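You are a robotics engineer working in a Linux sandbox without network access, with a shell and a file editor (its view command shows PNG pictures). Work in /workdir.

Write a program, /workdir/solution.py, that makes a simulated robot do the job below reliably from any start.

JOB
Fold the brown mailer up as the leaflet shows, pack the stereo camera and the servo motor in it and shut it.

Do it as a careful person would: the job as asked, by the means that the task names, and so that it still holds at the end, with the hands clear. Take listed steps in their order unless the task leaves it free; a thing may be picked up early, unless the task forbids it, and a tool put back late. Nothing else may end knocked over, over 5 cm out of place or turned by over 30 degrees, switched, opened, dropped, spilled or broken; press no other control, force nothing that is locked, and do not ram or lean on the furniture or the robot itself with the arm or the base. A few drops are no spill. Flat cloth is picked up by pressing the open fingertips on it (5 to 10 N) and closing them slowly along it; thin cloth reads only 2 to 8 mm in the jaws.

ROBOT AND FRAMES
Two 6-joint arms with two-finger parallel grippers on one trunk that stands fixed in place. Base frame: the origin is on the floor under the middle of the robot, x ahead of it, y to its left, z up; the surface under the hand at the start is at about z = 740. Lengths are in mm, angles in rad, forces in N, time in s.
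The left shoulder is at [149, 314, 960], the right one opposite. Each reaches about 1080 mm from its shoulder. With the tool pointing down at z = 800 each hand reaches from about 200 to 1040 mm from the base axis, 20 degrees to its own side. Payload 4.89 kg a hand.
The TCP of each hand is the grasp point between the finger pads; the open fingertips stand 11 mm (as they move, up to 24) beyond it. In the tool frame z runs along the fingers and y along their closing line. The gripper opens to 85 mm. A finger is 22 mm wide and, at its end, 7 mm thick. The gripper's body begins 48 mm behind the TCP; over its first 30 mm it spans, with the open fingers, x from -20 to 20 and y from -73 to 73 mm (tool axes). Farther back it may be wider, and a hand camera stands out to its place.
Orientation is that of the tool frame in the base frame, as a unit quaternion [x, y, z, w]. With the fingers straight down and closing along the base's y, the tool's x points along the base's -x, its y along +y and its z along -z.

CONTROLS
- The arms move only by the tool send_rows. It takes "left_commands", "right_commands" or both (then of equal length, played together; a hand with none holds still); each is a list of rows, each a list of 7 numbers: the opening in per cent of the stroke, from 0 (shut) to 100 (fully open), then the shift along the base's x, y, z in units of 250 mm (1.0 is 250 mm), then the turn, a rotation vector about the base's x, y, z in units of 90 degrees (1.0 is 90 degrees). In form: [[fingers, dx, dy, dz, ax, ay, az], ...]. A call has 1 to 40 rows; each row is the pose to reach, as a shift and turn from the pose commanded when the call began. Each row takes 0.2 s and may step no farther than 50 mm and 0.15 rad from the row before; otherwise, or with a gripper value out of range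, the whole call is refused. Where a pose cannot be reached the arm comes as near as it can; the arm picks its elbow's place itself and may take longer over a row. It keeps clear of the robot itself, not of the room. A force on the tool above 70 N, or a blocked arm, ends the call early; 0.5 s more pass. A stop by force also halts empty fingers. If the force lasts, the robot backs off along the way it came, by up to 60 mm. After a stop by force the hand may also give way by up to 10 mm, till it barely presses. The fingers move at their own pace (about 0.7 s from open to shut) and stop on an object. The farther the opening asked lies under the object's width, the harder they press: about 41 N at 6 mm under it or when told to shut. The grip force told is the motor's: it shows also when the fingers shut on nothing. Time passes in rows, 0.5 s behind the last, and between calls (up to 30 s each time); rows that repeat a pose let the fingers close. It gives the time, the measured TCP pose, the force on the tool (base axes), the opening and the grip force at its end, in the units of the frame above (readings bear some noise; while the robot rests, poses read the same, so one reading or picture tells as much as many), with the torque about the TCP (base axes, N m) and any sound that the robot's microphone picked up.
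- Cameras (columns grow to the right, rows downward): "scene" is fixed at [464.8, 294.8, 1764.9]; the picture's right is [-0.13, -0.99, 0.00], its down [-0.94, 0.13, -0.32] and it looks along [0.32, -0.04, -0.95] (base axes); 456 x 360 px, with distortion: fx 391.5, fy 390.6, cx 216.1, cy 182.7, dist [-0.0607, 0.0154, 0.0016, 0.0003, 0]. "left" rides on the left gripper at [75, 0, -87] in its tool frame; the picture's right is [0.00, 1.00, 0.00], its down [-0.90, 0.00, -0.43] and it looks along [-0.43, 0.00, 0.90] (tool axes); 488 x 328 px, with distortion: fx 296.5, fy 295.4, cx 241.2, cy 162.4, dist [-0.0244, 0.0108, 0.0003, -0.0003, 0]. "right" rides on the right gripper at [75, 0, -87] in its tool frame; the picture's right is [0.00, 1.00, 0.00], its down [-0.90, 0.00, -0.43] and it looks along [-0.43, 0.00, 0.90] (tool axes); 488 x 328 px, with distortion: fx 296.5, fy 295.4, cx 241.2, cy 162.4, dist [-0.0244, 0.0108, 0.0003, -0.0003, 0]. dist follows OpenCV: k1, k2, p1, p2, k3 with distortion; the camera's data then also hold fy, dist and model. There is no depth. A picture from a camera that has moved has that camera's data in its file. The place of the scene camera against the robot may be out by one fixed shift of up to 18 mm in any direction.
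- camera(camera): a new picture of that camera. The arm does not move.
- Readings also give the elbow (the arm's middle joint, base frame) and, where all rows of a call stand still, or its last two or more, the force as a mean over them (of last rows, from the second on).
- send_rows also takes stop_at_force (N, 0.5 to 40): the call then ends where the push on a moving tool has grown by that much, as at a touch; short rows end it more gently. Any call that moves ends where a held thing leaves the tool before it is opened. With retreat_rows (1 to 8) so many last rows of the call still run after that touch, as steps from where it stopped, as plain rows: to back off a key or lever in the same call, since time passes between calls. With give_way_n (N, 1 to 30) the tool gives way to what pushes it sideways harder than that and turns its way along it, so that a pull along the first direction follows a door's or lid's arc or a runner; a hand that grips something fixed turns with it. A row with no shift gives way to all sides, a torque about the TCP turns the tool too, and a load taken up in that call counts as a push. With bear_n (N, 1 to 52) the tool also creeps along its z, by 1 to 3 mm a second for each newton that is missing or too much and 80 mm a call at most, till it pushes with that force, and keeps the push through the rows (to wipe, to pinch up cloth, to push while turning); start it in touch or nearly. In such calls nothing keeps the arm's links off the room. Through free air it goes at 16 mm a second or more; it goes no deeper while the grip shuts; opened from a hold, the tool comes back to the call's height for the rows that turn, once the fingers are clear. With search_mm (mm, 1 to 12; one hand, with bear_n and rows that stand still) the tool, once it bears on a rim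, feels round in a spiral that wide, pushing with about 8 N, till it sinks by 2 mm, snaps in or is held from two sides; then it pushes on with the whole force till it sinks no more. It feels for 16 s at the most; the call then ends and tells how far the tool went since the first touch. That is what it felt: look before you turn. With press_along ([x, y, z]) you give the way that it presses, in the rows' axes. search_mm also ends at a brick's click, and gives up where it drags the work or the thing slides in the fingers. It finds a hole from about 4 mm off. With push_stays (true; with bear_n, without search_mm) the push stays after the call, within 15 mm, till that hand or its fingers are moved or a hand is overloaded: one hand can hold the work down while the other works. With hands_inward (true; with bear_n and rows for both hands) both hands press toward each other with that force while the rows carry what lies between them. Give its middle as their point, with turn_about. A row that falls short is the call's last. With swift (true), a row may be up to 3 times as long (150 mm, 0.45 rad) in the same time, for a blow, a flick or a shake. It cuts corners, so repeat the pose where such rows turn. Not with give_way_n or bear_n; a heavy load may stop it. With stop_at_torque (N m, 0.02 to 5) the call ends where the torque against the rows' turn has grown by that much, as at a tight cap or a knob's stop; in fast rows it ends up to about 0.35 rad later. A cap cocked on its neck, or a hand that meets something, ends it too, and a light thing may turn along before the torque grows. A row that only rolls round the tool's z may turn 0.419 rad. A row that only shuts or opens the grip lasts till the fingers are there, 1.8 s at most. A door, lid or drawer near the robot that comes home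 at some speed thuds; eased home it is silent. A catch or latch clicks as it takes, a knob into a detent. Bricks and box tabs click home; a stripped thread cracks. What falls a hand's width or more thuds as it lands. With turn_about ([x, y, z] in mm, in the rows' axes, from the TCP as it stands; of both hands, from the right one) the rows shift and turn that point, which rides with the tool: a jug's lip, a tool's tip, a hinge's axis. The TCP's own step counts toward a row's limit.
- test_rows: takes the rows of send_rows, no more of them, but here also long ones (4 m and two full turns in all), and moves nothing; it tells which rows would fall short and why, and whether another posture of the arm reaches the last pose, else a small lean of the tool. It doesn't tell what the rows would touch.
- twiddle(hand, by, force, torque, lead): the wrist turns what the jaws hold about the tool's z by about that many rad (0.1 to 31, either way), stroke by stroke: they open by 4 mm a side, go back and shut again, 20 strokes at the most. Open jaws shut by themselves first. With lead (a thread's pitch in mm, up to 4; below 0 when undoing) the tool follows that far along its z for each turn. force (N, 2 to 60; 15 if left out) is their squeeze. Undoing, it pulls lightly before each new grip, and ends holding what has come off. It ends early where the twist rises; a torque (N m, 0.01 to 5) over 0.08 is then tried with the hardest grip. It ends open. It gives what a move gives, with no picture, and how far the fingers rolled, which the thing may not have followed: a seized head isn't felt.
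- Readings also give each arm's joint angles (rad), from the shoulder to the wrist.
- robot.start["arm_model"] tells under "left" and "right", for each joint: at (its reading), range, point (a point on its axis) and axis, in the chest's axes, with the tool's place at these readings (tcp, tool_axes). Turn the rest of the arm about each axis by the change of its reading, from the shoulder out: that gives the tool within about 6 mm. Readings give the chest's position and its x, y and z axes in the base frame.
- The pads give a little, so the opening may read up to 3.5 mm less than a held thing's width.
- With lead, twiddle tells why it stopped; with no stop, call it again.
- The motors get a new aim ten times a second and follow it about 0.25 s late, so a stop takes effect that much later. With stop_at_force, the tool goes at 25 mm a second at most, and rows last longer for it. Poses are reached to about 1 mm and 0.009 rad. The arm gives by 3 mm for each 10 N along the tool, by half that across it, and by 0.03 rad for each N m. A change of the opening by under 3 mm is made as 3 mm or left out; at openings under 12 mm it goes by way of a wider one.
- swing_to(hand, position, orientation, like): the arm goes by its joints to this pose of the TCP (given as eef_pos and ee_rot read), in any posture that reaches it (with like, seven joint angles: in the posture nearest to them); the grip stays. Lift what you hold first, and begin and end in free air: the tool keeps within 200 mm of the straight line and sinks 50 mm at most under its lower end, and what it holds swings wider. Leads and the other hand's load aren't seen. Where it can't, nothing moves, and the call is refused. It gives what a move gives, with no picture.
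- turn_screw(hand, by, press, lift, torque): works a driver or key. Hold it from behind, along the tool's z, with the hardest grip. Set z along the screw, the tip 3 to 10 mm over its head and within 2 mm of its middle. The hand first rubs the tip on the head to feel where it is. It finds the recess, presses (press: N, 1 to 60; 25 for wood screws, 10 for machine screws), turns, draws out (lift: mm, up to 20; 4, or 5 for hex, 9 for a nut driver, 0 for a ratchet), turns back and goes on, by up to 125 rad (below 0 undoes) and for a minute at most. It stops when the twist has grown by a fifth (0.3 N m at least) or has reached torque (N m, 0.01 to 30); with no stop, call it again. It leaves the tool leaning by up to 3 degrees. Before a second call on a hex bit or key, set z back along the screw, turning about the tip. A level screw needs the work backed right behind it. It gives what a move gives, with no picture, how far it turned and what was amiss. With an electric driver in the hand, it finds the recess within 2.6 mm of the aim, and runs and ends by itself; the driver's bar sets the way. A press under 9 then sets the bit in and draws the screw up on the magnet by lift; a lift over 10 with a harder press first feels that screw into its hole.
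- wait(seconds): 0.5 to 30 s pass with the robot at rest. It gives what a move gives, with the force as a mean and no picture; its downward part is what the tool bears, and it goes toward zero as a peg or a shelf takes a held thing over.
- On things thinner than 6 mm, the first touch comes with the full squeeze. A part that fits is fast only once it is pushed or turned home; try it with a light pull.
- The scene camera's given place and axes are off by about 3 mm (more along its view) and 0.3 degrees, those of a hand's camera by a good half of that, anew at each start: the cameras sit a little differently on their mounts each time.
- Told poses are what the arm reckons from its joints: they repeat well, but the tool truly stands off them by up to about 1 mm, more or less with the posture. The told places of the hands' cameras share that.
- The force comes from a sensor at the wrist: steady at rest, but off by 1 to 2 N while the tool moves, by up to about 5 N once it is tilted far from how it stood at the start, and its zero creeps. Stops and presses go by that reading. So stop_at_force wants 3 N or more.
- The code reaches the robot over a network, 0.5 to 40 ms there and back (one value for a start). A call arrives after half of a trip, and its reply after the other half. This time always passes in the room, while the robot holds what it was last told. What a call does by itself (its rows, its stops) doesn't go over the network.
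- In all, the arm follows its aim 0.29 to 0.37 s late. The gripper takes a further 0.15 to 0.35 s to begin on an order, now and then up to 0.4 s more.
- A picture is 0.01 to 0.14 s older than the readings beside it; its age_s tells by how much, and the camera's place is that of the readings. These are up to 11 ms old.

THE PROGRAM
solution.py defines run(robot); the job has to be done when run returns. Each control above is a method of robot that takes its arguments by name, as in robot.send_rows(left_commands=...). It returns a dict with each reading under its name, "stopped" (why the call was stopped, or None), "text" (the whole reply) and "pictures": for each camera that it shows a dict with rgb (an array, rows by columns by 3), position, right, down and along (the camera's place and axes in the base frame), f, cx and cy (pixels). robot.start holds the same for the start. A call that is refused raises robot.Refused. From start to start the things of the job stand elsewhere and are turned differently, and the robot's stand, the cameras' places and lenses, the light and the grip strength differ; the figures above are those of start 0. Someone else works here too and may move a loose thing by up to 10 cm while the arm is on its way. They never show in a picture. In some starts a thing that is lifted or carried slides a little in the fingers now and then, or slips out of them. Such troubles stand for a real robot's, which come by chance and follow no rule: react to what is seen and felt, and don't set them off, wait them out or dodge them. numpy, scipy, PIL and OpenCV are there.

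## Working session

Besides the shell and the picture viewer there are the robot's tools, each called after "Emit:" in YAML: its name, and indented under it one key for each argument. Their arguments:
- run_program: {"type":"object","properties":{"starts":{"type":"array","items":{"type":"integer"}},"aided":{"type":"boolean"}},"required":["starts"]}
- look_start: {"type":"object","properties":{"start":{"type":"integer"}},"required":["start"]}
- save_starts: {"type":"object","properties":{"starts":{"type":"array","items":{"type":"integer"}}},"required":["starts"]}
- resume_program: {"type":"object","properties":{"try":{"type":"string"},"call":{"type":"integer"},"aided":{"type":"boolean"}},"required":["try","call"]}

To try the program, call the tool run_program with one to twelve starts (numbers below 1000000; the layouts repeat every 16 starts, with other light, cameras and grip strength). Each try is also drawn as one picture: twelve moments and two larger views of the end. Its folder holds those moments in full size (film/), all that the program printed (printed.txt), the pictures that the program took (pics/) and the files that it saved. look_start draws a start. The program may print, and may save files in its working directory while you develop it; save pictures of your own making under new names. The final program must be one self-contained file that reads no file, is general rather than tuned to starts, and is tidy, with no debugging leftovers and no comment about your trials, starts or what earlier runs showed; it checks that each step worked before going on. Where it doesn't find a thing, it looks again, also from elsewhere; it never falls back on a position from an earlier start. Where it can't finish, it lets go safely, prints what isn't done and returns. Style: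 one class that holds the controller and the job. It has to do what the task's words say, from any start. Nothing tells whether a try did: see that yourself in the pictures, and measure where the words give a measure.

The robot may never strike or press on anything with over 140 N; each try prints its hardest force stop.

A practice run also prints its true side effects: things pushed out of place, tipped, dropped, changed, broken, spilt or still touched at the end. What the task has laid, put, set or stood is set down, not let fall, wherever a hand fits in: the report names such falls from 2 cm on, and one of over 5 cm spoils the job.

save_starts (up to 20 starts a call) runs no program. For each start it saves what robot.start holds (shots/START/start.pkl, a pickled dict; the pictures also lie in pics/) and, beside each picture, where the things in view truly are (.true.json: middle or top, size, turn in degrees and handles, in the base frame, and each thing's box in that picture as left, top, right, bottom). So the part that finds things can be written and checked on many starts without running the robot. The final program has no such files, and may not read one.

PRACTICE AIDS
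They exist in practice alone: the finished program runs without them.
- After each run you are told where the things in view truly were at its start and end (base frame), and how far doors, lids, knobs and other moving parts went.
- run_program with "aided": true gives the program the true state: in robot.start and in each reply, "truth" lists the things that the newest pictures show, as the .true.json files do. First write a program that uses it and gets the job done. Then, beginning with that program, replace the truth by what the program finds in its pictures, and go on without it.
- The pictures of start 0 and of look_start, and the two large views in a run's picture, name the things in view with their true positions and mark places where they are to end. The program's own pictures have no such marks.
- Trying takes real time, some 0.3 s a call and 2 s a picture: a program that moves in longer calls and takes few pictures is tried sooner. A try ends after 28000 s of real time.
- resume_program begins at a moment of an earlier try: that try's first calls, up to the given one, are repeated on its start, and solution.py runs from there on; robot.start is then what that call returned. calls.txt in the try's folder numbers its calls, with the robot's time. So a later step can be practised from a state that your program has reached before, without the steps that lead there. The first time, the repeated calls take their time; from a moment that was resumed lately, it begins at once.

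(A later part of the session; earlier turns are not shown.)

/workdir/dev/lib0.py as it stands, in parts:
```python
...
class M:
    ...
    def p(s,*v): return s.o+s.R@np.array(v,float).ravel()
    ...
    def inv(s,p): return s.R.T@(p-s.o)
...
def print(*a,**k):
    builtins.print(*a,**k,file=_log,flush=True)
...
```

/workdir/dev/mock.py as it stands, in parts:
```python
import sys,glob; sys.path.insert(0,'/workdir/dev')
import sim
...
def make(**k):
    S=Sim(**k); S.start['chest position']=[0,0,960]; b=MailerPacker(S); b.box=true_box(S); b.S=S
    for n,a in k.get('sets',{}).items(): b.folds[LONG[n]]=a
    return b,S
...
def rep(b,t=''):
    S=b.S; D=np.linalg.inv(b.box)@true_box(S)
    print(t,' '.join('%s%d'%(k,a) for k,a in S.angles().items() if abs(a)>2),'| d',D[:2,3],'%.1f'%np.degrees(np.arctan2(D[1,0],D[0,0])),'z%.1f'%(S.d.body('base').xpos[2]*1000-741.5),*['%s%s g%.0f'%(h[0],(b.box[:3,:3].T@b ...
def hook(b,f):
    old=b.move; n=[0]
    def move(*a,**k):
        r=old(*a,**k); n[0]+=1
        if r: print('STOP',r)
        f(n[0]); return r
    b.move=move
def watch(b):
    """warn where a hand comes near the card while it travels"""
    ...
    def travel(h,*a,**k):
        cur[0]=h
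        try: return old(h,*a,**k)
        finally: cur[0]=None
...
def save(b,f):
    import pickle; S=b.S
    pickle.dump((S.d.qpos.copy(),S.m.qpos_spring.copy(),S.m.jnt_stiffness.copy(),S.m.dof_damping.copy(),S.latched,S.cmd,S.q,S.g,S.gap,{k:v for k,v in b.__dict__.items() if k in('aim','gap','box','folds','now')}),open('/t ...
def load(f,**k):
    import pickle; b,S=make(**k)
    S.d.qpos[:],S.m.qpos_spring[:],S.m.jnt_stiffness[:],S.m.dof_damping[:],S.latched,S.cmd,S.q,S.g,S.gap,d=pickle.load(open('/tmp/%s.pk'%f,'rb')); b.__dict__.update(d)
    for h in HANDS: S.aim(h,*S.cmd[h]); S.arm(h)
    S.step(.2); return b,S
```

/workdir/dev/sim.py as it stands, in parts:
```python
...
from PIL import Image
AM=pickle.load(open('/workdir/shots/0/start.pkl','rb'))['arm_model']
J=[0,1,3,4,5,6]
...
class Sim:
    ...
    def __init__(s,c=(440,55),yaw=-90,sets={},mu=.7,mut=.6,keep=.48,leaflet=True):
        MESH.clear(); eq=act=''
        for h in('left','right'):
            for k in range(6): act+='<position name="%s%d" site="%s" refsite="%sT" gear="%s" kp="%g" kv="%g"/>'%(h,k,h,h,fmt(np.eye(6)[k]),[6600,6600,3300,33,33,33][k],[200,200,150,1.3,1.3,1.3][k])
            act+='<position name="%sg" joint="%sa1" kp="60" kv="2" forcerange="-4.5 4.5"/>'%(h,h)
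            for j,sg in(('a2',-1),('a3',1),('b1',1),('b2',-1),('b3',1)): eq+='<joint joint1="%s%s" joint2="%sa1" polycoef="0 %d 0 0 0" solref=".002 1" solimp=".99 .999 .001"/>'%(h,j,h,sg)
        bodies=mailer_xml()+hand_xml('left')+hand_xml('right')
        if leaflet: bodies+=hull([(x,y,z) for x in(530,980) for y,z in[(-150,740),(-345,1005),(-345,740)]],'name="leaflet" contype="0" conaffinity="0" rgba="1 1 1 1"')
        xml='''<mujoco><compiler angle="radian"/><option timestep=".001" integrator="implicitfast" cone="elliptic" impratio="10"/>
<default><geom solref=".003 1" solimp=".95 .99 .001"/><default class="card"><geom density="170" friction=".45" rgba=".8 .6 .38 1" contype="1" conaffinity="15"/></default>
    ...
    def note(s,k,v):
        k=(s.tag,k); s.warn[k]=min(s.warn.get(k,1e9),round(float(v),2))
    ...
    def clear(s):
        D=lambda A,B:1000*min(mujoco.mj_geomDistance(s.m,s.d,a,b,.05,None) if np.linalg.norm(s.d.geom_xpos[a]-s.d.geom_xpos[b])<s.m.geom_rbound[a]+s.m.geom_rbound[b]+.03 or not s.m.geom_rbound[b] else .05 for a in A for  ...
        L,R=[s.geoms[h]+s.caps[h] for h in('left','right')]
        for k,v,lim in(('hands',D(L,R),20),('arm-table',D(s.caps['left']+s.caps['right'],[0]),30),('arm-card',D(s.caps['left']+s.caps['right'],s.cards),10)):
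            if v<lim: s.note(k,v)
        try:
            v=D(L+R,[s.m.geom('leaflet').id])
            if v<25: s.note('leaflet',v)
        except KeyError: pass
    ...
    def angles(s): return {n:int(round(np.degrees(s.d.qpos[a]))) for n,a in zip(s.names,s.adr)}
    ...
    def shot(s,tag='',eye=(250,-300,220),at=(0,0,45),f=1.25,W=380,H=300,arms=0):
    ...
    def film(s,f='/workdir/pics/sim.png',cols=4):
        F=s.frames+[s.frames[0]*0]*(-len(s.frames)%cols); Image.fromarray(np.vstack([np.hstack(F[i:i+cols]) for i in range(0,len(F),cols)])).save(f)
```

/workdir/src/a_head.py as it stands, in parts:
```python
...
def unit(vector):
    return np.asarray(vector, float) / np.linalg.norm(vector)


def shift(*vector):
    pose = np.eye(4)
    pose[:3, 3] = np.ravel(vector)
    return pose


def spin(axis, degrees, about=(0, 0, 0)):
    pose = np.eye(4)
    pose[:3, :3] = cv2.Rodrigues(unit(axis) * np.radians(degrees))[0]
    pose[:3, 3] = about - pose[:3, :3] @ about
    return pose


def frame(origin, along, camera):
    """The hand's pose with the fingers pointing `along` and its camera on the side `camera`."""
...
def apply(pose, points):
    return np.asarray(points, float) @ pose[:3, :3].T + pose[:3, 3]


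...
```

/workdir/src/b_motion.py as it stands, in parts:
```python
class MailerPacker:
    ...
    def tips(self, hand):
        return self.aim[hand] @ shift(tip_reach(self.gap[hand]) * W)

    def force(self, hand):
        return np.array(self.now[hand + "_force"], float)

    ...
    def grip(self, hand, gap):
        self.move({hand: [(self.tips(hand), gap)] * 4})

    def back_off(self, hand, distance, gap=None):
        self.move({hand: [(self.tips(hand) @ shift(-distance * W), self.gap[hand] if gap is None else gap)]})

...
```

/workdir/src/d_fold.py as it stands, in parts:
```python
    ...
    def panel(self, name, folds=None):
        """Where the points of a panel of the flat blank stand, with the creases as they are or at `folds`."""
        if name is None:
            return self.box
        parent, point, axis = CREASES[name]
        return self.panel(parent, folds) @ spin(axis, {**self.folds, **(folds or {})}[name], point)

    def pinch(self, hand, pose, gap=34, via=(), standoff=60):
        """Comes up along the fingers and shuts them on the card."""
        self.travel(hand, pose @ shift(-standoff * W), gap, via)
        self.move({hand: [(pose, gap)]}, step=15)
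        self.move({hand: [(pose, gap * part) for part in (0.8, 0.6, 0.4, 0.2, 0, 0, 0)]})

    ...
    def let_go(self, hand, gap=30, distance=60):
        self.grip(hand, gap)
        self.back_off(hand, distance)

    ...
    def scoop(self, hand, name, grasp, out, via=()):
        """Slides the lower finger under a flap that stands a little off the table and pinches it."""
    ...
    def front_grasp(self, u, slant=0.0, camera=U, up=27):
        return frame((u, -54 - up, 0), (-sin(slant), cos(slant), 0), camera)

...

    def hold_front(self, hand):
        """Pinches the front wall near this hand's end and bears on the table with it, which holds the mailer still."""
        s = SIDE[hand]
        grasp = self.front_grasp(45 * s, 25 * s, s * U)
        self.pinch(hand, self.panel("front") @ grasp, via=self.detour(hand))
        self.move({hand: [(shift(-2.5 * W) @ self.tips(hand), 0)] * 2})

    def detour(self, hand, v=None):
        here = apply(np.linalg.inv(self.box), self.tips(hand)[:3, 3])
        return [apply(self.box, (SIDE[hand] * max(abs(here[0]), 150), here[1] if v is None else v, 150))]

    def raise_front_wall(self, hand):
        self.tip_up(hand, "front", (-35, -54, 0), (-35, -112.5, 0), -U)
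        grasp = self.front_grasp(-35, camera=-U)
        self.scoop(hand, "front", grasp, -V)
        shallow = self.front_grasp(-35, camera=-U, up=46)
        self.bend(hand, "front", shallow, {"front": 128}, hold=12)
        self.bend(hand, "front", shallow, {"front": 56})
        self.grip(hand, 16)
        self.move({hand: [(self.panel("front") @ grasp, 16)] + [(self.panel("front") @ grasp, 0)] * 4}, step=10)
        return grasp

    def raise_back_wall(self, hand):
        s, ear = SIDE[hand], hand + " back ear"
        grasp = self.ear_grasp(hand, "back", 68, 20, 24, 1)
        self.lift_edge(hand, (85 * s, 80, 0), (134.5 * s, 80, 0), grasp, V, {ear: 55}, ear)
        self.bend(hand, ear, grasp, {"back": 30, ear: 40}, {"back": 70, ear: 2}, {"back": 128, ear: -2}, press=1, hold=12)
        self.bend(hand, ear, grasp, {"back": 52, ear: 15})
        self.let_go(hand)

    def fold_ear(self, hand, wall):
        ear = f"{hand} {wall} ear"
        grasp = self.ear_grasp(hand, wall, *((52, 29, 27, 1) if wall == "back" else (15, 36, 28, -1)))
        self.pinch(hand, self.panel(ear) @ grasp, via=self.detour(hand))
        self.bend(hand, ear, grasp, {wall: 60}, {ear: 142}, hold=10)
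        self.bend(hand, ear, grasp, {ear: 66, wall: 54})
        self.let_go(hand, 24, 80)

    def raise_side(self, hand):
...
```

View /workdir/pics/sim.png

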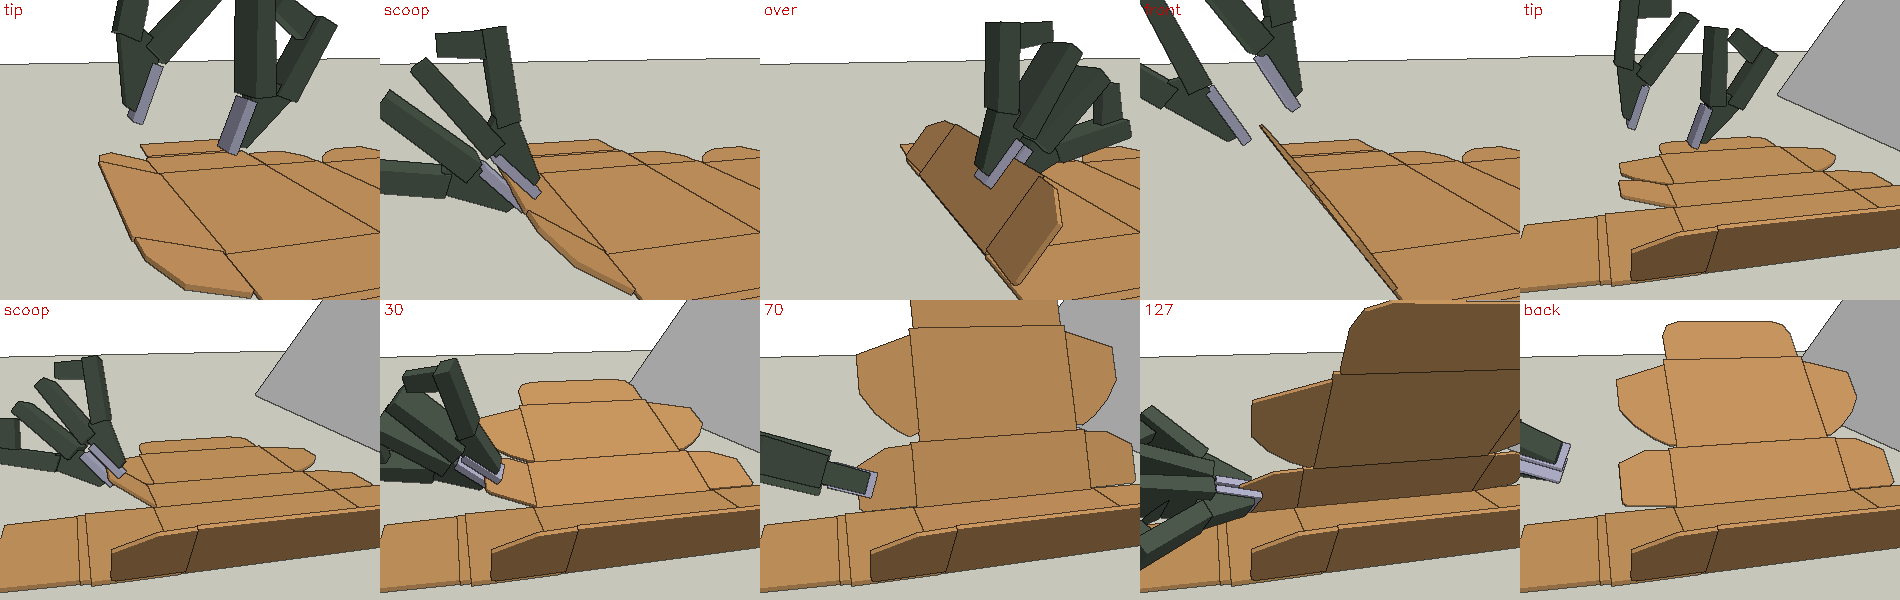

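```bash
cd /workdir && python - <<'E'
s=open('src/d_fold.py').read()
a=s.index('    def hold_front'); e=s.index('    def detour')
s=s[:a]+'''    def hold_grasp(self, hand):
        return self.front_grasp(48 * SIDE[hand], 28 * SIDE[hand], SIDE[hand] * U)

    def hold_front(self, hand):
        """Takes over the front wall from the other hand.  Bearing on the table with it holds the mailer still."""
        other = OTHER[hand]
        self.pinch(hand, self.panel("front") @ self.hold_grasp(hand), via=self.detour(hand))
        self.let_go(other)
        self.move({hand: [(shift(-2.5 * W) @ self.tips(hand), 0)] * 2})

'''+s[e:]
s=s.replace('''        grasp = self.front_grasp(-35, camera=-U)
        self.scoop(hand, "front", grasp, -V)
''','''        self.scoop(hand, "front", self.front_grasp(-35, camera=-U), -V)
        grasp = self.hold_grasp(hand)
''')
s=s.replace('''+ [(self.panel("front") @ grasp, 0)] * 4}, step=10)
        return grasp''','''+ [(self.panel("front") @ grasp, 0)] * 4}, step=10)
        self.bend(hand, "front", grasp, {"front": 72})''')
s=s.replace("(15, 36, 28, -1)","(0, 36, 30, -1)")
s=s.replace('''        self.bend(hand, ear, grasp, {wall: 60}, {ear: 142}, hold=10)
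        self.bend(hand, ear, grasp, {ear: 66, wall: 54})''','''        self.bend(hand, ear, grasp, {ear: 142}, hold=10)
        self.bend(hand, ear, grasp, {ear: 66})''')
open('src/d_fold.py','w').write(s)
E
cat > dev/t1.py <<'E'
import sys; sys.path.insert(0,'/workdir/dev')
from mock import *
b,S=make(c=(480,70),yaw=-90,mu=float(sys.argv[1])); watch(b)
view={'eye':(-150,-430,300),'at':(0,0,70),'f':1.1,'arms':1}
def sh(t): S.shot(t,**view); rep(b,t); S.tag='after '+t
old=b.bend
def bend(*a,**k):
    old(*a,**k)
    if k.get('hold'): sh('bend')
b.bend=bend
hook(b,lambda k:rep(b,k) if len(sys.argv)>2 and int(sys.argv[2])<=k<=int(sys.argv[3]) else 0)
try:
    b.raise_front_wall('left'); sh('front')
    b.hold_front('right'); sh('hold'); b.move({'left':[(shift(150,50,30)@b.tips('left'),30)]})
    b.raise_back_wall('left'); sh('back')
    b.fold_ear('left','back'); sh('lbe')
    b.fold_ear('left','front'); sh('lfe')
    b.hold_front('left'); sh('swap')
    b.fold_ear('right','front'); sh('rfe')
    b.fold_ear('right','back'); sh('rbe')
    b.raise_side('right'); sh('rside')
    b.hold_front('right'); sh('swap')
    b.raise_side('left'); sh('lside')
    save(b,'sides')
finally:
    S.film(cols=5); print(*S.warn.items(),sep='\n')
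E
time python dev/t1.py .65 18 27 2>&1 | tail -50
```

```text
bend rfe-5 lfe-5 fw125 | d [-0.1  3.4] 0.0 z2.1 l[0. 0. 2.] g2
front fw71 | d [-0.6  0.1] 0.1 z0.9
18 fw71 | d [-1.   0.2] -0.2 z0.9
19 fw70 | d [-1.1  0.2] -0.2 z0.9
20 fw71 | d [-1.   0.4] -0.2 z-0.1 r[0. 1. 2.] g4
hold fw71 | d [-1.   0.4] -0.2 z-0.1 r[0. 1. 2.] g4
21 fw71 | d [-1.1  0.4] -0.2 z-0.1 r[0. 1. 2.] g4
22 fw71 | d [-1.5  0.1] -0.2 z-0.0 r[-0.  0.  1.] g4
23 fw71 | d [-1.7  0. ] -0.2 z-0.1
24 fw72 | d [ 0.4 -0.4] -1.0 z0.1 l[-5.  2.  1.] g44 r[ 4. -3.  1.] g4
25 rfe-4 fw78 lbe24 | d [14.  -3.8] -5.9 z1.8 l[-36.  18.  15.] g48 r[ 23. -23.   7.] g5
26 fw71 lbe17 | d [ 6.  -0.8] -0.5 z1.4
27 fw72 lbe16 | d [ 4.5 -1.5] -0.1 z2.9 l[ 0. -0. 11.] g0
bend fw72 lbe16 | d [ 4.5 -1.5] -0.1 z2.9 l[ 0. -0. 11.] g0
back fw69 lbe16 | d [ 3.4 -1.8] -0.1 z2.3
bend fw67 lbe16 bw4 | d [ 0.7 -3.2] -0.2 z4.3
lbe fw67 lbe16 bw5 | d [ 0.7 -3.3] -0.2 z4.6
bend lfe138 fw68 lbe16 bw3 | d [ 0.4 -4.9] 0.0 z5.2 l[ 7. 10.  3.] g3 r[ -6. -10.  -3.] g3
lfe lfe60 fw66 lbe16 bw5 | d [ 0.7 -3.7] -0.2 z5.3
swap lfe17 fw67 lbe16 bw4 | d [-0.6 -3. ] 0.2 z4.2
bend rfe138 lfe16 fw69 lbe16 | d [-0.5 -4.1] 0.1 z4.4 l[ 6. -9. -3.] g3 r[-6.  9.  3.] g3
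rfe rfe61 lfe17 fw67 lbe16 bw5 | d [-0.6 -3.2] 0.2 z4.5
bend rfe61 lfe17 fw66 lbe16 bw5 | d [-0.6 -3.8] 0.2 z5.3
rbe rfe61 lfe16 fw66 lbe16 bw5 | d [-0.7 -3.9] 0.2 z5.6
bend rfe130 lfe21 fw67 lbe16 riw-15 rwt14 row108 | d [-5.3 -4.6] 0.2 z8.2 l[-9. -3. -1.] g3 r[9. 3. 1.] g2
rside rfe64 lfe23 fw65 lbe16 bw6 riw9 row44 | d [-2.5 -4.7] -0.0 z7.1
swap rfe67 lfe40 fw71 rlw4 rbe4 lbe16 riw9 row40 | d [-10.   -2.3] 1.7 z6.8 r[-1.  1. 10.] g2
bend rfe66 lfe40 fw72 rlw3 rbe3 lbe16 riw9 row39 | d [-9.5 -1.8] 1.4 z5.3 r[ 0.  1. 10.] g2
lside rfe66 lfe40 fw72 rlw3 rbe3 lbe16 riw9 row39 | d [-9.6 -1.8] 1.3 z5.1 r[0. 0. 9.] g2
(('after bend', 'left joint 3'), 0.14)
(('after hold', 'left joint 6'), -2.76)
(('after hold', 'left force'), -47.63)
(('after hold', 'right force'), -34.32)
(('after hold', 'left singular'), 0.34)
(('after bend', 'left joint 6'), -2.67)
(('after back', 'left joint 6'), -1.62)
(('after lbe', 'left joint 6'), -0.55)
(('after swap', 'right joint 6'), -0.29)
(('after bend', 'right joint 6'), -1.5)
(('after rfe', 'leaflet'), -81.65)
(('after rfe', 'right joint 6'), -1.6)
(('after rbe', 'right joint 6'), -0.16)
(('after rbe', 'leaflet'), 0.0)
(('after rside', 'travel right'), 5.37)
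real	0m49.182s
user	0m49.136s
sys	0m0.136s
```

```bash
cd /workdir && python - <<'E'
s=open('src/d_fold.py').read()
a=s.index('    def pinch'); 
s=s[:a]+'''    def pinch(self, hand, pose, to=0, gap=34, via=(), standoff=70):
        """Comes up along the fingers and shuts them on the card, or to the gap `to` as a loose fork."""
        self.travel(hand, pose @ shift(-standoff * W), gap, via)
        self.move({hand: [(pose, gap)]}, step=15)
        self.move({hand: [(pose, part) for part in np.linspace(gap, to, 5)[1:]] + [(pose, to)] * 3})

    def bend(self, hand, name, grasp, *stages, press=0.0, hold=0):
        """Carries a panel in the fingers so that the creases go through the given angles."""
        way = []
        for stage in stages:
            count = int(np.ceil(max(abs(angle - self.folds[key]) for key, angle in stage.items()) / 6)) or 1
            start = dict(self.folds)
            for part in np.arange(1, count + 1) / count:
                self.folds.update({key: start[key] + part * (angle - start[key]) for key, angle in stage.items()})
                way.append((shift(-press * W) @ self.panel(name) @ grasp, self.gap[hand]))
        self.move({hand: way + way[-1:] * hold})

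    def let_go(self, hand, gap=26, distance=80):
        self.grip(hand, gap)
        self.back_off(hand, distance)

    def bear_down(self, hand, newtons, free):
        """Sets the hand's height so that it pushes down with this force; `free` is its reading in free air."""
        for _ in range(4):
            missing = newtons - (self.force(hand) - free)[2]
            if abs(missing) < 0.25 * newtons:
                return
            self.move({hand: [(shift(-np.clip(missing / 3.5, -3, 3) * W) @ self.tips(hand), self.gap[hand])] * 2})

    def tip_up(self, hand, name, crease, edge, camera, lean=50, via=()):
        """Starts a flat flap with one hand: one fingertip bears on the crease, the other pad carries the edge up."""
        crease, edge = np.array(crease, float), np.array(edge, float)
        length, out = np.linalg.norm(edge - crease), unit(edge - crease)
        axis = np.cross(out, W)
        span = length + 1 - FINGER
        rest = spin(axis, -2.2, crease + HALF_CARD * W) @ frame(edge - out * span / 2 + HALF_CARD * W, -W, camera)
        self.travel(hand, self.box @ shift(70 * W) @ rest, span + 8, via)
        self.move({hand: [(self.box @ shift(4 * W) @ rest, span + 8)]}, step=15)
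        bearing = self.box @ shift(-3.5 * W)
        self.move({hand: [(bearing @ rest, span + 8)] * 2}, step=2)
        self.move({hand: [(bearing @ rest, span + 3)] * 3 + [(bearing @ rest, span - 2)] * 4})
        arc = [(bearing @ spin(axis, angle, crease) @ rest, span - 2) for angle in np.linspace(0, lean, 16)[1:]]
        self.move({hand: arc + arc[-1:] * 10})
        loose = shift(7 * W) @ arc[6][0]
        self.move({hand: arc[-2:6:-1] + [(loose, span - 2)] * 2 + [(loose, span + 8)] * 4
                   + [(shift(50 * W) @ loose, span + 8)]})
        self.folds[name] = 0.36 * lean

    def scoop(self, hand, name, grasp, out):
        """Slides the lower finger under a flap of the loose blank and pinches it near its edge."""
        self.box = self.box @ shift(10 * out)
        self.folds[name] = 48
        pose, back = self.panel(name) @ grasp, 35 * self.box[:3, :3] @ out
        self.travel(hand, shift(back + 50 * W) @ pose, 44)
        self.move({hand: [(shift(back) @ pose, 44), (pose, 44)]}, step=10)
        self.move({hand: [(pose, gap) for gap in (38, 32, 26, 20, 14, 8, 0, 0, 0)]})

    def shovel(self, hand, name, crease, out, camera, grasp, to):
        """With the mailer held, the lower finger slides under a started flap and lifts it into the jaws."""
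        crease, inward = np.array(crease, float), cos(52) * W - sin(52) * out

        def lower_tip(distance, height):
            tip = crease + distance * out + height * W
            return self.box @ frame(tip + 20 * inward, -(cos(52) * out + sin(52) * W), camera), 40

        self.travel(hand, *lower_tip(75, 55))
        self.folds[name] = 55
        goal, normal = self.panel(name) @ grasp, self.panel(name)[:3, 2]
        self.move({hand: [lower_tip(70, 6), lower_tip(40, 6), lower_tip(22, 16), (shift(18.5 * normal) @ goal, 40)]}, step=8)
        self.move({hand: [(shift((gap - 3) / 2 * normal) @ goal, gap) for gap in (33, 26, 19, 12)] + [(goal, to)] * 4})

    def front_grasp(self, u, slant=0.0, camera=U, up=27):
        return frame((u, -54 - up, 0), (-sin(slant), cos(slant), 0), camera)

    def ear_grasp(self, side, wall, slant, out, up):
        s, t = SIDE[side], 1 if wall == "back" else -1
        return frame((s * (85 + out), t * (54 + up), 0), (-s * sin(slant), -t * cos(slant), 0), s * t * U)

    def hold_grasp(self, hand):
        return self.front_grasp(42 * SIDE[hand], 25 * SIDE[hand], SIDE[hand] * U)

    def hold_front(self, hand):
        """Takes over the front wall from the other hand.  Bearing on the table with it holds the mailer still."""
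        free = self.force(hand)
        self.pinch(hand, shift(-1 * W) @ self.panel("front") @ self.hold_grasp(hand), via=self.detour(hand), standoff=80)
        self.let_go(OTHER[hand])
        self.bear_down(hand, 9, free)

    def detour(self, hand, v=None):
        here = apply(np.linalg.inv(self.box), self.tips(hand)[:3, 3])
        return [apply(self.box, (SIDE[hand] * max(abs(here[0]), 130), here[1] if v is None else v, max(here[2], 125)))]

    def raise_front_wall(self, hand):
        self.tip_up(hand, "front", (-35, -54, 0), (-35, -112.5, 0), -U)
        self.scoop(hand, "front", self.front_grasp(-35, camera=-U), -V)
        grasp = self.hold_grasp(hand)
        shallow = self.front_grasp(-35, camera=-U, up=46)
        self.bend(hand, "front", shallow, {"front": 128}, hold=12)
        self.bend(hand, "front", shallow, {"front": 56})
        self.grip(hand, 16)
        self.move({hand: [(self.panel("front") @ grasp, 16)] + [(self.panel("front") @ grasp, 0)] * 4}, step=10)
        self.bend(hand, "front", grasp, {"front": 68})

    def raise_back_wall(self, hand):
        s, ear = SIDE[hand], hand + " back ear"
        grasp = self.ear_grasp(hand, "back", 48, 20, 22)
        self.tip_up(hand, ear, (85 * s, 77, 0), (134.5 * s, 77, 0), -V, via=self.detour(hand))
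        self.shovel(hand, ear, (85 * s, 77, 0), s * U, -V, grasp, 0)
        self.bend(hand, ear, grasp, {"back": 30, ear: 42}, {"back": 72, ear: 2}, {"back": 128, ear: -2}, press=1, hold=12)
        self.bend(hand, ear, grasp, {"back": 52, ear: 18})
        self.let_go(hand)
        self.folds["back"] = 49

    def fold_ear(self, hand, wall):
        ear = f"{hand} {wall} ear"
        grasp = self.ear_grasp(hand, wall, *((50, 27, 27) if wall == "back" else (0, 35, 30)))
        self.pinch(hand, self.panel(ear) @ grasp, 6, via=self.detour(hand))
        self.bend(hand, ear, grasp, {ear: 146}, hold=10)
        self.bend(hand, ear, grasp, {ear: 64})
        self.let_go(hand, 20)

    def raise_side(self, hand):
        s, inner, outer = SIDE[hand], hand + " inner", hand + " outer"
        grasp = frame((183 * s, 0, 0), -s * U, -V)
        self.tip_up(hand, inner, (154 * s, 0, 0), (211 * s, 0, 0), -V, 40, via=self.detour(hand))
        self.shovel(hand, inner, (154 * s, 0, 0), s * U, -V, grasp, 6)
        self.bend(hand, inner, grasp, {outer: 50, inner: 15}, {outer: 118, inner: -12}, hold=10)
        self.bend(hand, inner, grasp, {outer: 50, inner: 18})
        self.let_go(hand, 20, 60)

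'''
open('src/d_fold.py','w').write(s)
E
sed -i "s/; b.move({'left':\[(shift(150,50,30)@b.tips('left'),30)\]})//" dev/t1.py; time python dev/t1.py .65 2>&1 | tail -50
```

```text
bend rfe-5 lfe-5 fw125 | d [-0.1  3.4] 0.0 z2.1 l[ 0. -0.  2.] g2
front fw67 | d [-0.  -0.1] 0.0 z0.8
hold fw67 | d [ 0.1 -0.5] -0.1 z-0.1 r[-1.  1.  8.] g3
bend fw68 rbe-7 l-4 bw127 | d [-0.9 -1.5] -0.4 z0.4 l[ 1. -0.  2.] g2 r[-1.  1.  0.] g3
back fw67 lbe21 l-3 bw50 | d [-1.8 -1.8] -0.2 z0.4
bend fw66 lbe142 l-4 bw44 | d [-1.4 -2. ] -0.7 z1.3 l[-1. -0.  1.] g6 r[2. 0. 0.] g3
lbe fw66 lbe62 l-3 bw50 | d [-2.8 -3.1] -0.2 z1.8
bend lfe138 fw67 lbe62 l-3 bw50 | d [-5.9 -8.4] 2.4 z3.2 l[-1.  8.  4.] g6 r[ 0. -8. -4.] g4
lfe lfe61 fw64 lbe62 l-4 bw49 | d [-4.1 -5. ] -0.2 z4.1
swap lfe61 fw67 lbe62 l-3 bw50 | d [-4.4 -4.8] 0.2 z1.0
bend rfe133 lfe61 fw68 lbe62 l-3 bw50 | d [-2.1 -7.9] -1.1 z1.6 l[ 3. -7. -4.] g3 r[-3.  7.  4.] g7
rfe rfe58 lfe61 fw66 lbe62 l-3 bw50 | d [-3.5 -5.4] 0.2 z1.9
bend rfe58 lfe61 fw65 rbe140 lbe62 l-4 bw42 | d [-3.4 -5.4] 0.2 z2.0
rbe rfe58 lfe61 fw65 rbe61 lbe62 l-3 bw50 | d [-3.4 -5.6] 0.2 z2.1
bend rfe58 lfe61 fw65 rbe61 lbe62 l-3 bw50 | d [-3.3 -5.6] 0.2 z2.0
rside rfe58 lfe61 fw65 rbe61 lbe62 l-3 bw50 | d [-3.3 -5.6] 0.2 z2.1
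swap rfe58 lfe61 fw67 rbe61 lbe62 l-3 bw50 | d [-3.4 -2.7] 0.0 z-0.1 r[-0.  1.  8.] g3
bend rfe58 lfe125 fw66 rbe61 lbe114 l-4 bw45 liw-6 lwt18 low106 | d [ 1.8 -4.9] -0.6 z2.1 l[-6.  1.  4.] g8 r[ 6. -1. -1.] g3
lside rfe58 lfe63 fw65 rbe61 lbe62 l-3 bw50 liw10 low42 | d [ 0.2 -5.3] -0.3 z2.2
(('after front', 'left joint 3'), 0.12)
(('after hold', 'left joint 3'), 0.13)
(('after back', 'hands'), 0.0)
(('after bend', 'hands'), 14.63)
(('after lfe', 'left joint 3'), 0.12)
(('after rfe', 'leaflet'), -93.71)
(('after rfe', 'hands'), 0.0)
(('after rbe', 'leaflet'), 0.0)
(('after rside', 'left joint 3'), 0.11)
(('after swap', 'left joint 3'), 0.13)
real	0m52.702s
user	0m52.639s
sys	0m0.130s
```

View /workdir/pics/sim.png

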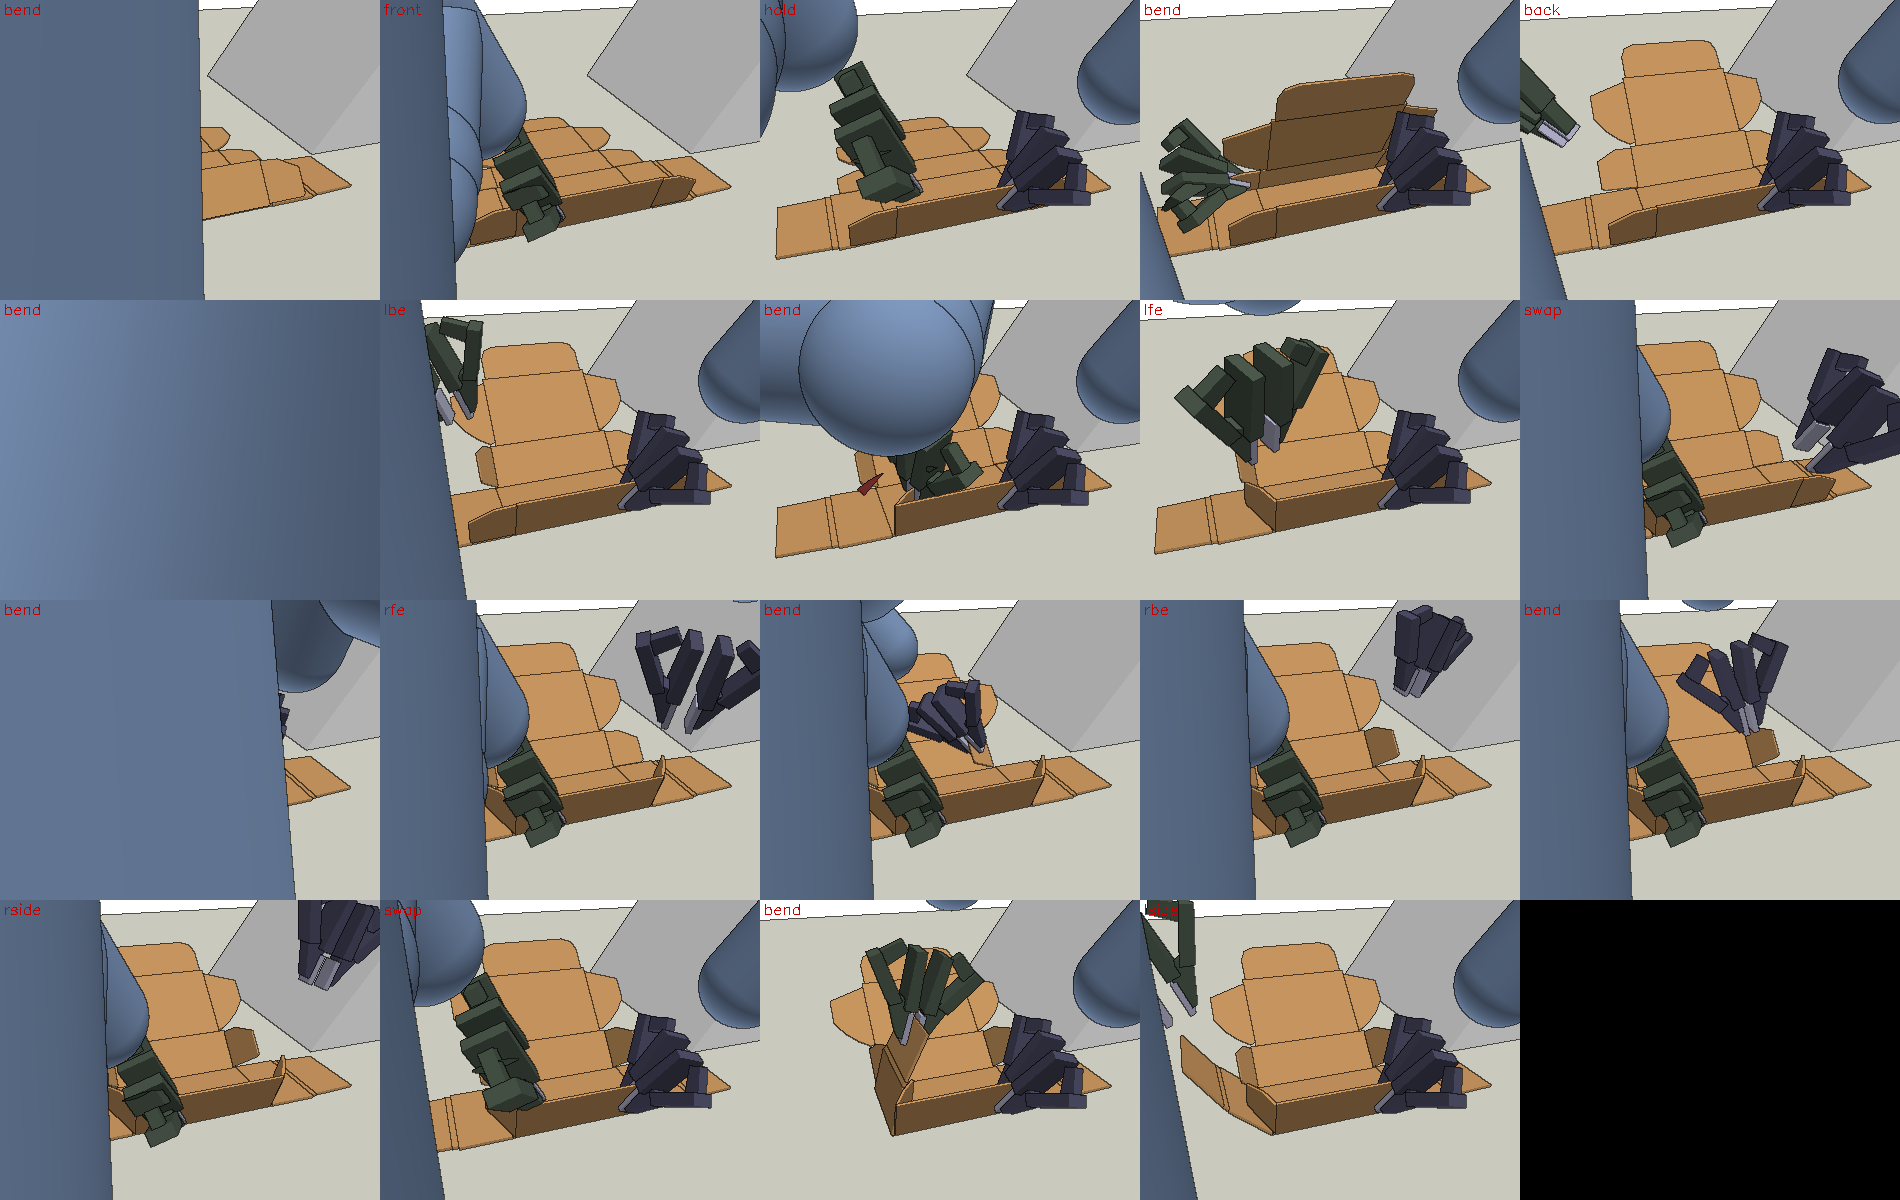

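```bash
cd /workdir && python - <<'E'
import pickle,numpy as np
AM=pickle.load(open('shots/0/start.pkl','rb'))['arm_model']; print(np.round(AM['left']['range'],2).tolist(),np.round(AM['right']['range'],2).tolist())
s=open('dev/sim.py').read()
s=s.replace("        for k,v,lim in(('hands',D(L,R),20),","""        v=D(L,R)
        if v<25:
            nm=lambda g:(s.m.geom(g).name or 'g%d'%(g-min(s.geoms['left' if g in L else 'right'])))
            a,b=min(((a,b) for a in L for b in R),key=lambda p:D([p[0]],[p[1]])); s.note('hands %s %s'%(nm(a),nm(b)),v)
        for k,v,lim in(""")
s=s.replace('<option timestep=".001"','<option noslip_iterations="3" timestep=".001"')
open('dev/sim.py','w').write(s)
s=open('src/d_fold.py').read()
s=s.replace('''        self.pinch(hand, self.panel(ear) @ grasp, 6, via=self.detour(hand))
        self.bend(hand, ear, grasp, {ear: 146}, hold=10)
''','''        self.pinch(hand, self.panel(ear) @ grasp, 6, via=self.detour(hand))
        self.bend(hand, ear, grasp, {ear: 142 if wall == "back" else 138}, hold=10)
''').replace("(50, 27, 27) if wall","(42, 29, 27) if wall").replace("(0, 35, 30)","(0, 37, 34)")
open('src/d_fold.py','w').write(s)
E
sed -i "s/c=(480,70)/c=(410,10)/; s/'arms':1/'arms':0/" dev/t1.py; time python dev/t1.py .65 2>&1 | tail -50
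```

```text
[[-2.97, 2.97], [-1.66, 1.95], [0.0, 0.0], [0.03, 2.86], [-1.15, 4.76], [-2.97, 2.97], [-3.05, 3.05]] [[-2.97, 2.97], [-1.66, 1.95], [0.0, 0.0], [0.03, 2.86], [-1.15, 4.76], [-2.97, 2.97], [-3.05, 3.05]]
bend rfe-5 lfe-5 fw125 | d [0.1 3.6] 0.0 z2.2 l[-0. -0.  2.] g2
front fw67 | d [ 0.3 -0.1] 0.0 z0.8
hold fw67 | d [ 0.2 -0.4] 0.0 z-0.1 r[-2.  0.  9.] g3
bend fw67 rbe-7 l-4 bw128 | d [-1.3  0.3] 0.1 z-0.1 l[-1.  1.  5.] g2 r[ 0.  2. 10.] g3
back fw67 lbe21 l-3 bw50 | d [-1.7  0. ] 0.3 z-0.1 r[-0.  2. 10.] g3
bend fw67 lbe139 l-4 bw48 | d [-1.   0.7] -0.3 z-0.1 l[-1. -0.  1.] g6 r[-1.  3. 10.] g3
lbe fw67 lbe61 l-3 bw50 | d [-1.1  0.6] -0.2 z-0.1 r[-0.  3. 10.] g3
bend lfe136 fw67 lbe61 l-3 bw50 | d [-1.3  0.1] 0.1 z-0.1 l[-1.  0.  0.] g6 r[0. 3. 8.] g3
lfe lfe60 fw67 lbe61 l-3 bw50 | d [-1.4  0.2] 0.1 z-0.1 r[-1.  3.  8.] g3
swap lfe60 fw67 lbe61 l-3 bw50 | d [-1.4  0.2] 0.0 z-0.1 l[1. 0. 9.] g3
bend rfe134 lfe60 fw67 lbe61 l-3 bw50 | d [-1.1 -0.3] -0.4 z-0.1 l[ 0. -0.  8.] g3 r[1. 1. 1.] g6
rfe rfe58 lfe60 fw67 lbe61 l-3 bw50 | d [-1.  -0.2] -0.4 z-0.1 l[0. 1. 8.] g3
bend rfe58 lfe60 fw67 rbe137 lbe61 l-4 bw45 | d [-1.2  0.1] -0.2 z-0.1 l[0. 1. 8.] g3 r[ 1. -0.  1.] g6
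rbe rfe58 lfe60 fw67 rbe60 lbe61 l-3 bw50 | d [-1.2  0.1] -0.2 z-0.1 l[0. 1. 8.] g3
bend rfe124 lfe60 fw68 rbe111 lbe61 l-3 bw47 riw-4 rwt21 row104 | d [-1.5 -1.2] 0.0 z0.7 l[-0. -6.  9.] g3 r[6. 6. 5.] g9
rside rfe64 lfe60 fw67 rbe60 lbe61 l-3 bw50 riw14 rwt4 row41 | d [-1.6 -0.6] 0.2 z-0.1 l[ 0. -3.  9.] g3
swap rfe63 lfe60 fw67 rbe60 lbe61 l-3 bw50 riw14 rwt4 row40 | d [-1.2  0.1] 0.0 z-0.1 r[-1.  0.  9.] g3
bend rfe64 lfe126 fw68 rbe60 lbe113 l-3 bw47 riw14 rwt4 row40 liw-4 lwt20 low105 | d [ 0.4 -0.9] -0.2 z0.4 l[-8.  5.  4.] g9 r[ 4. -6. 12.] g2
lside rfe63 lfe64 fw67 rbe60 lbe61 l-3 bw50 riw14 rwt4 row40 liw14 lwt4 low41 | d [-0.8  0.1] 0.3 z-0.1 r[-0.  1. 13.] g2
(('after front', 'right joint 3'), 0.15)
(('after front', 'left joint 3'), 0.1)
(('after hold', 'left joint 3'), 0.11)
(('after lfe', 'left joint 3'), 0.1)
(('after lfe', 'right joint 3'), 0.15)
(('after swap', 'right joint 3'), 0.15)
(('after rfe', 'leaflet'), -64.35)
(('after rside', 'right joint 3'), 0.15)
(('after rside', 'left joint 3'), 0.1)
(('after swap', 'left joint 3'), 0.11)
real	1m17.710s
user	1m17.633s
sys	0m0.087s
```

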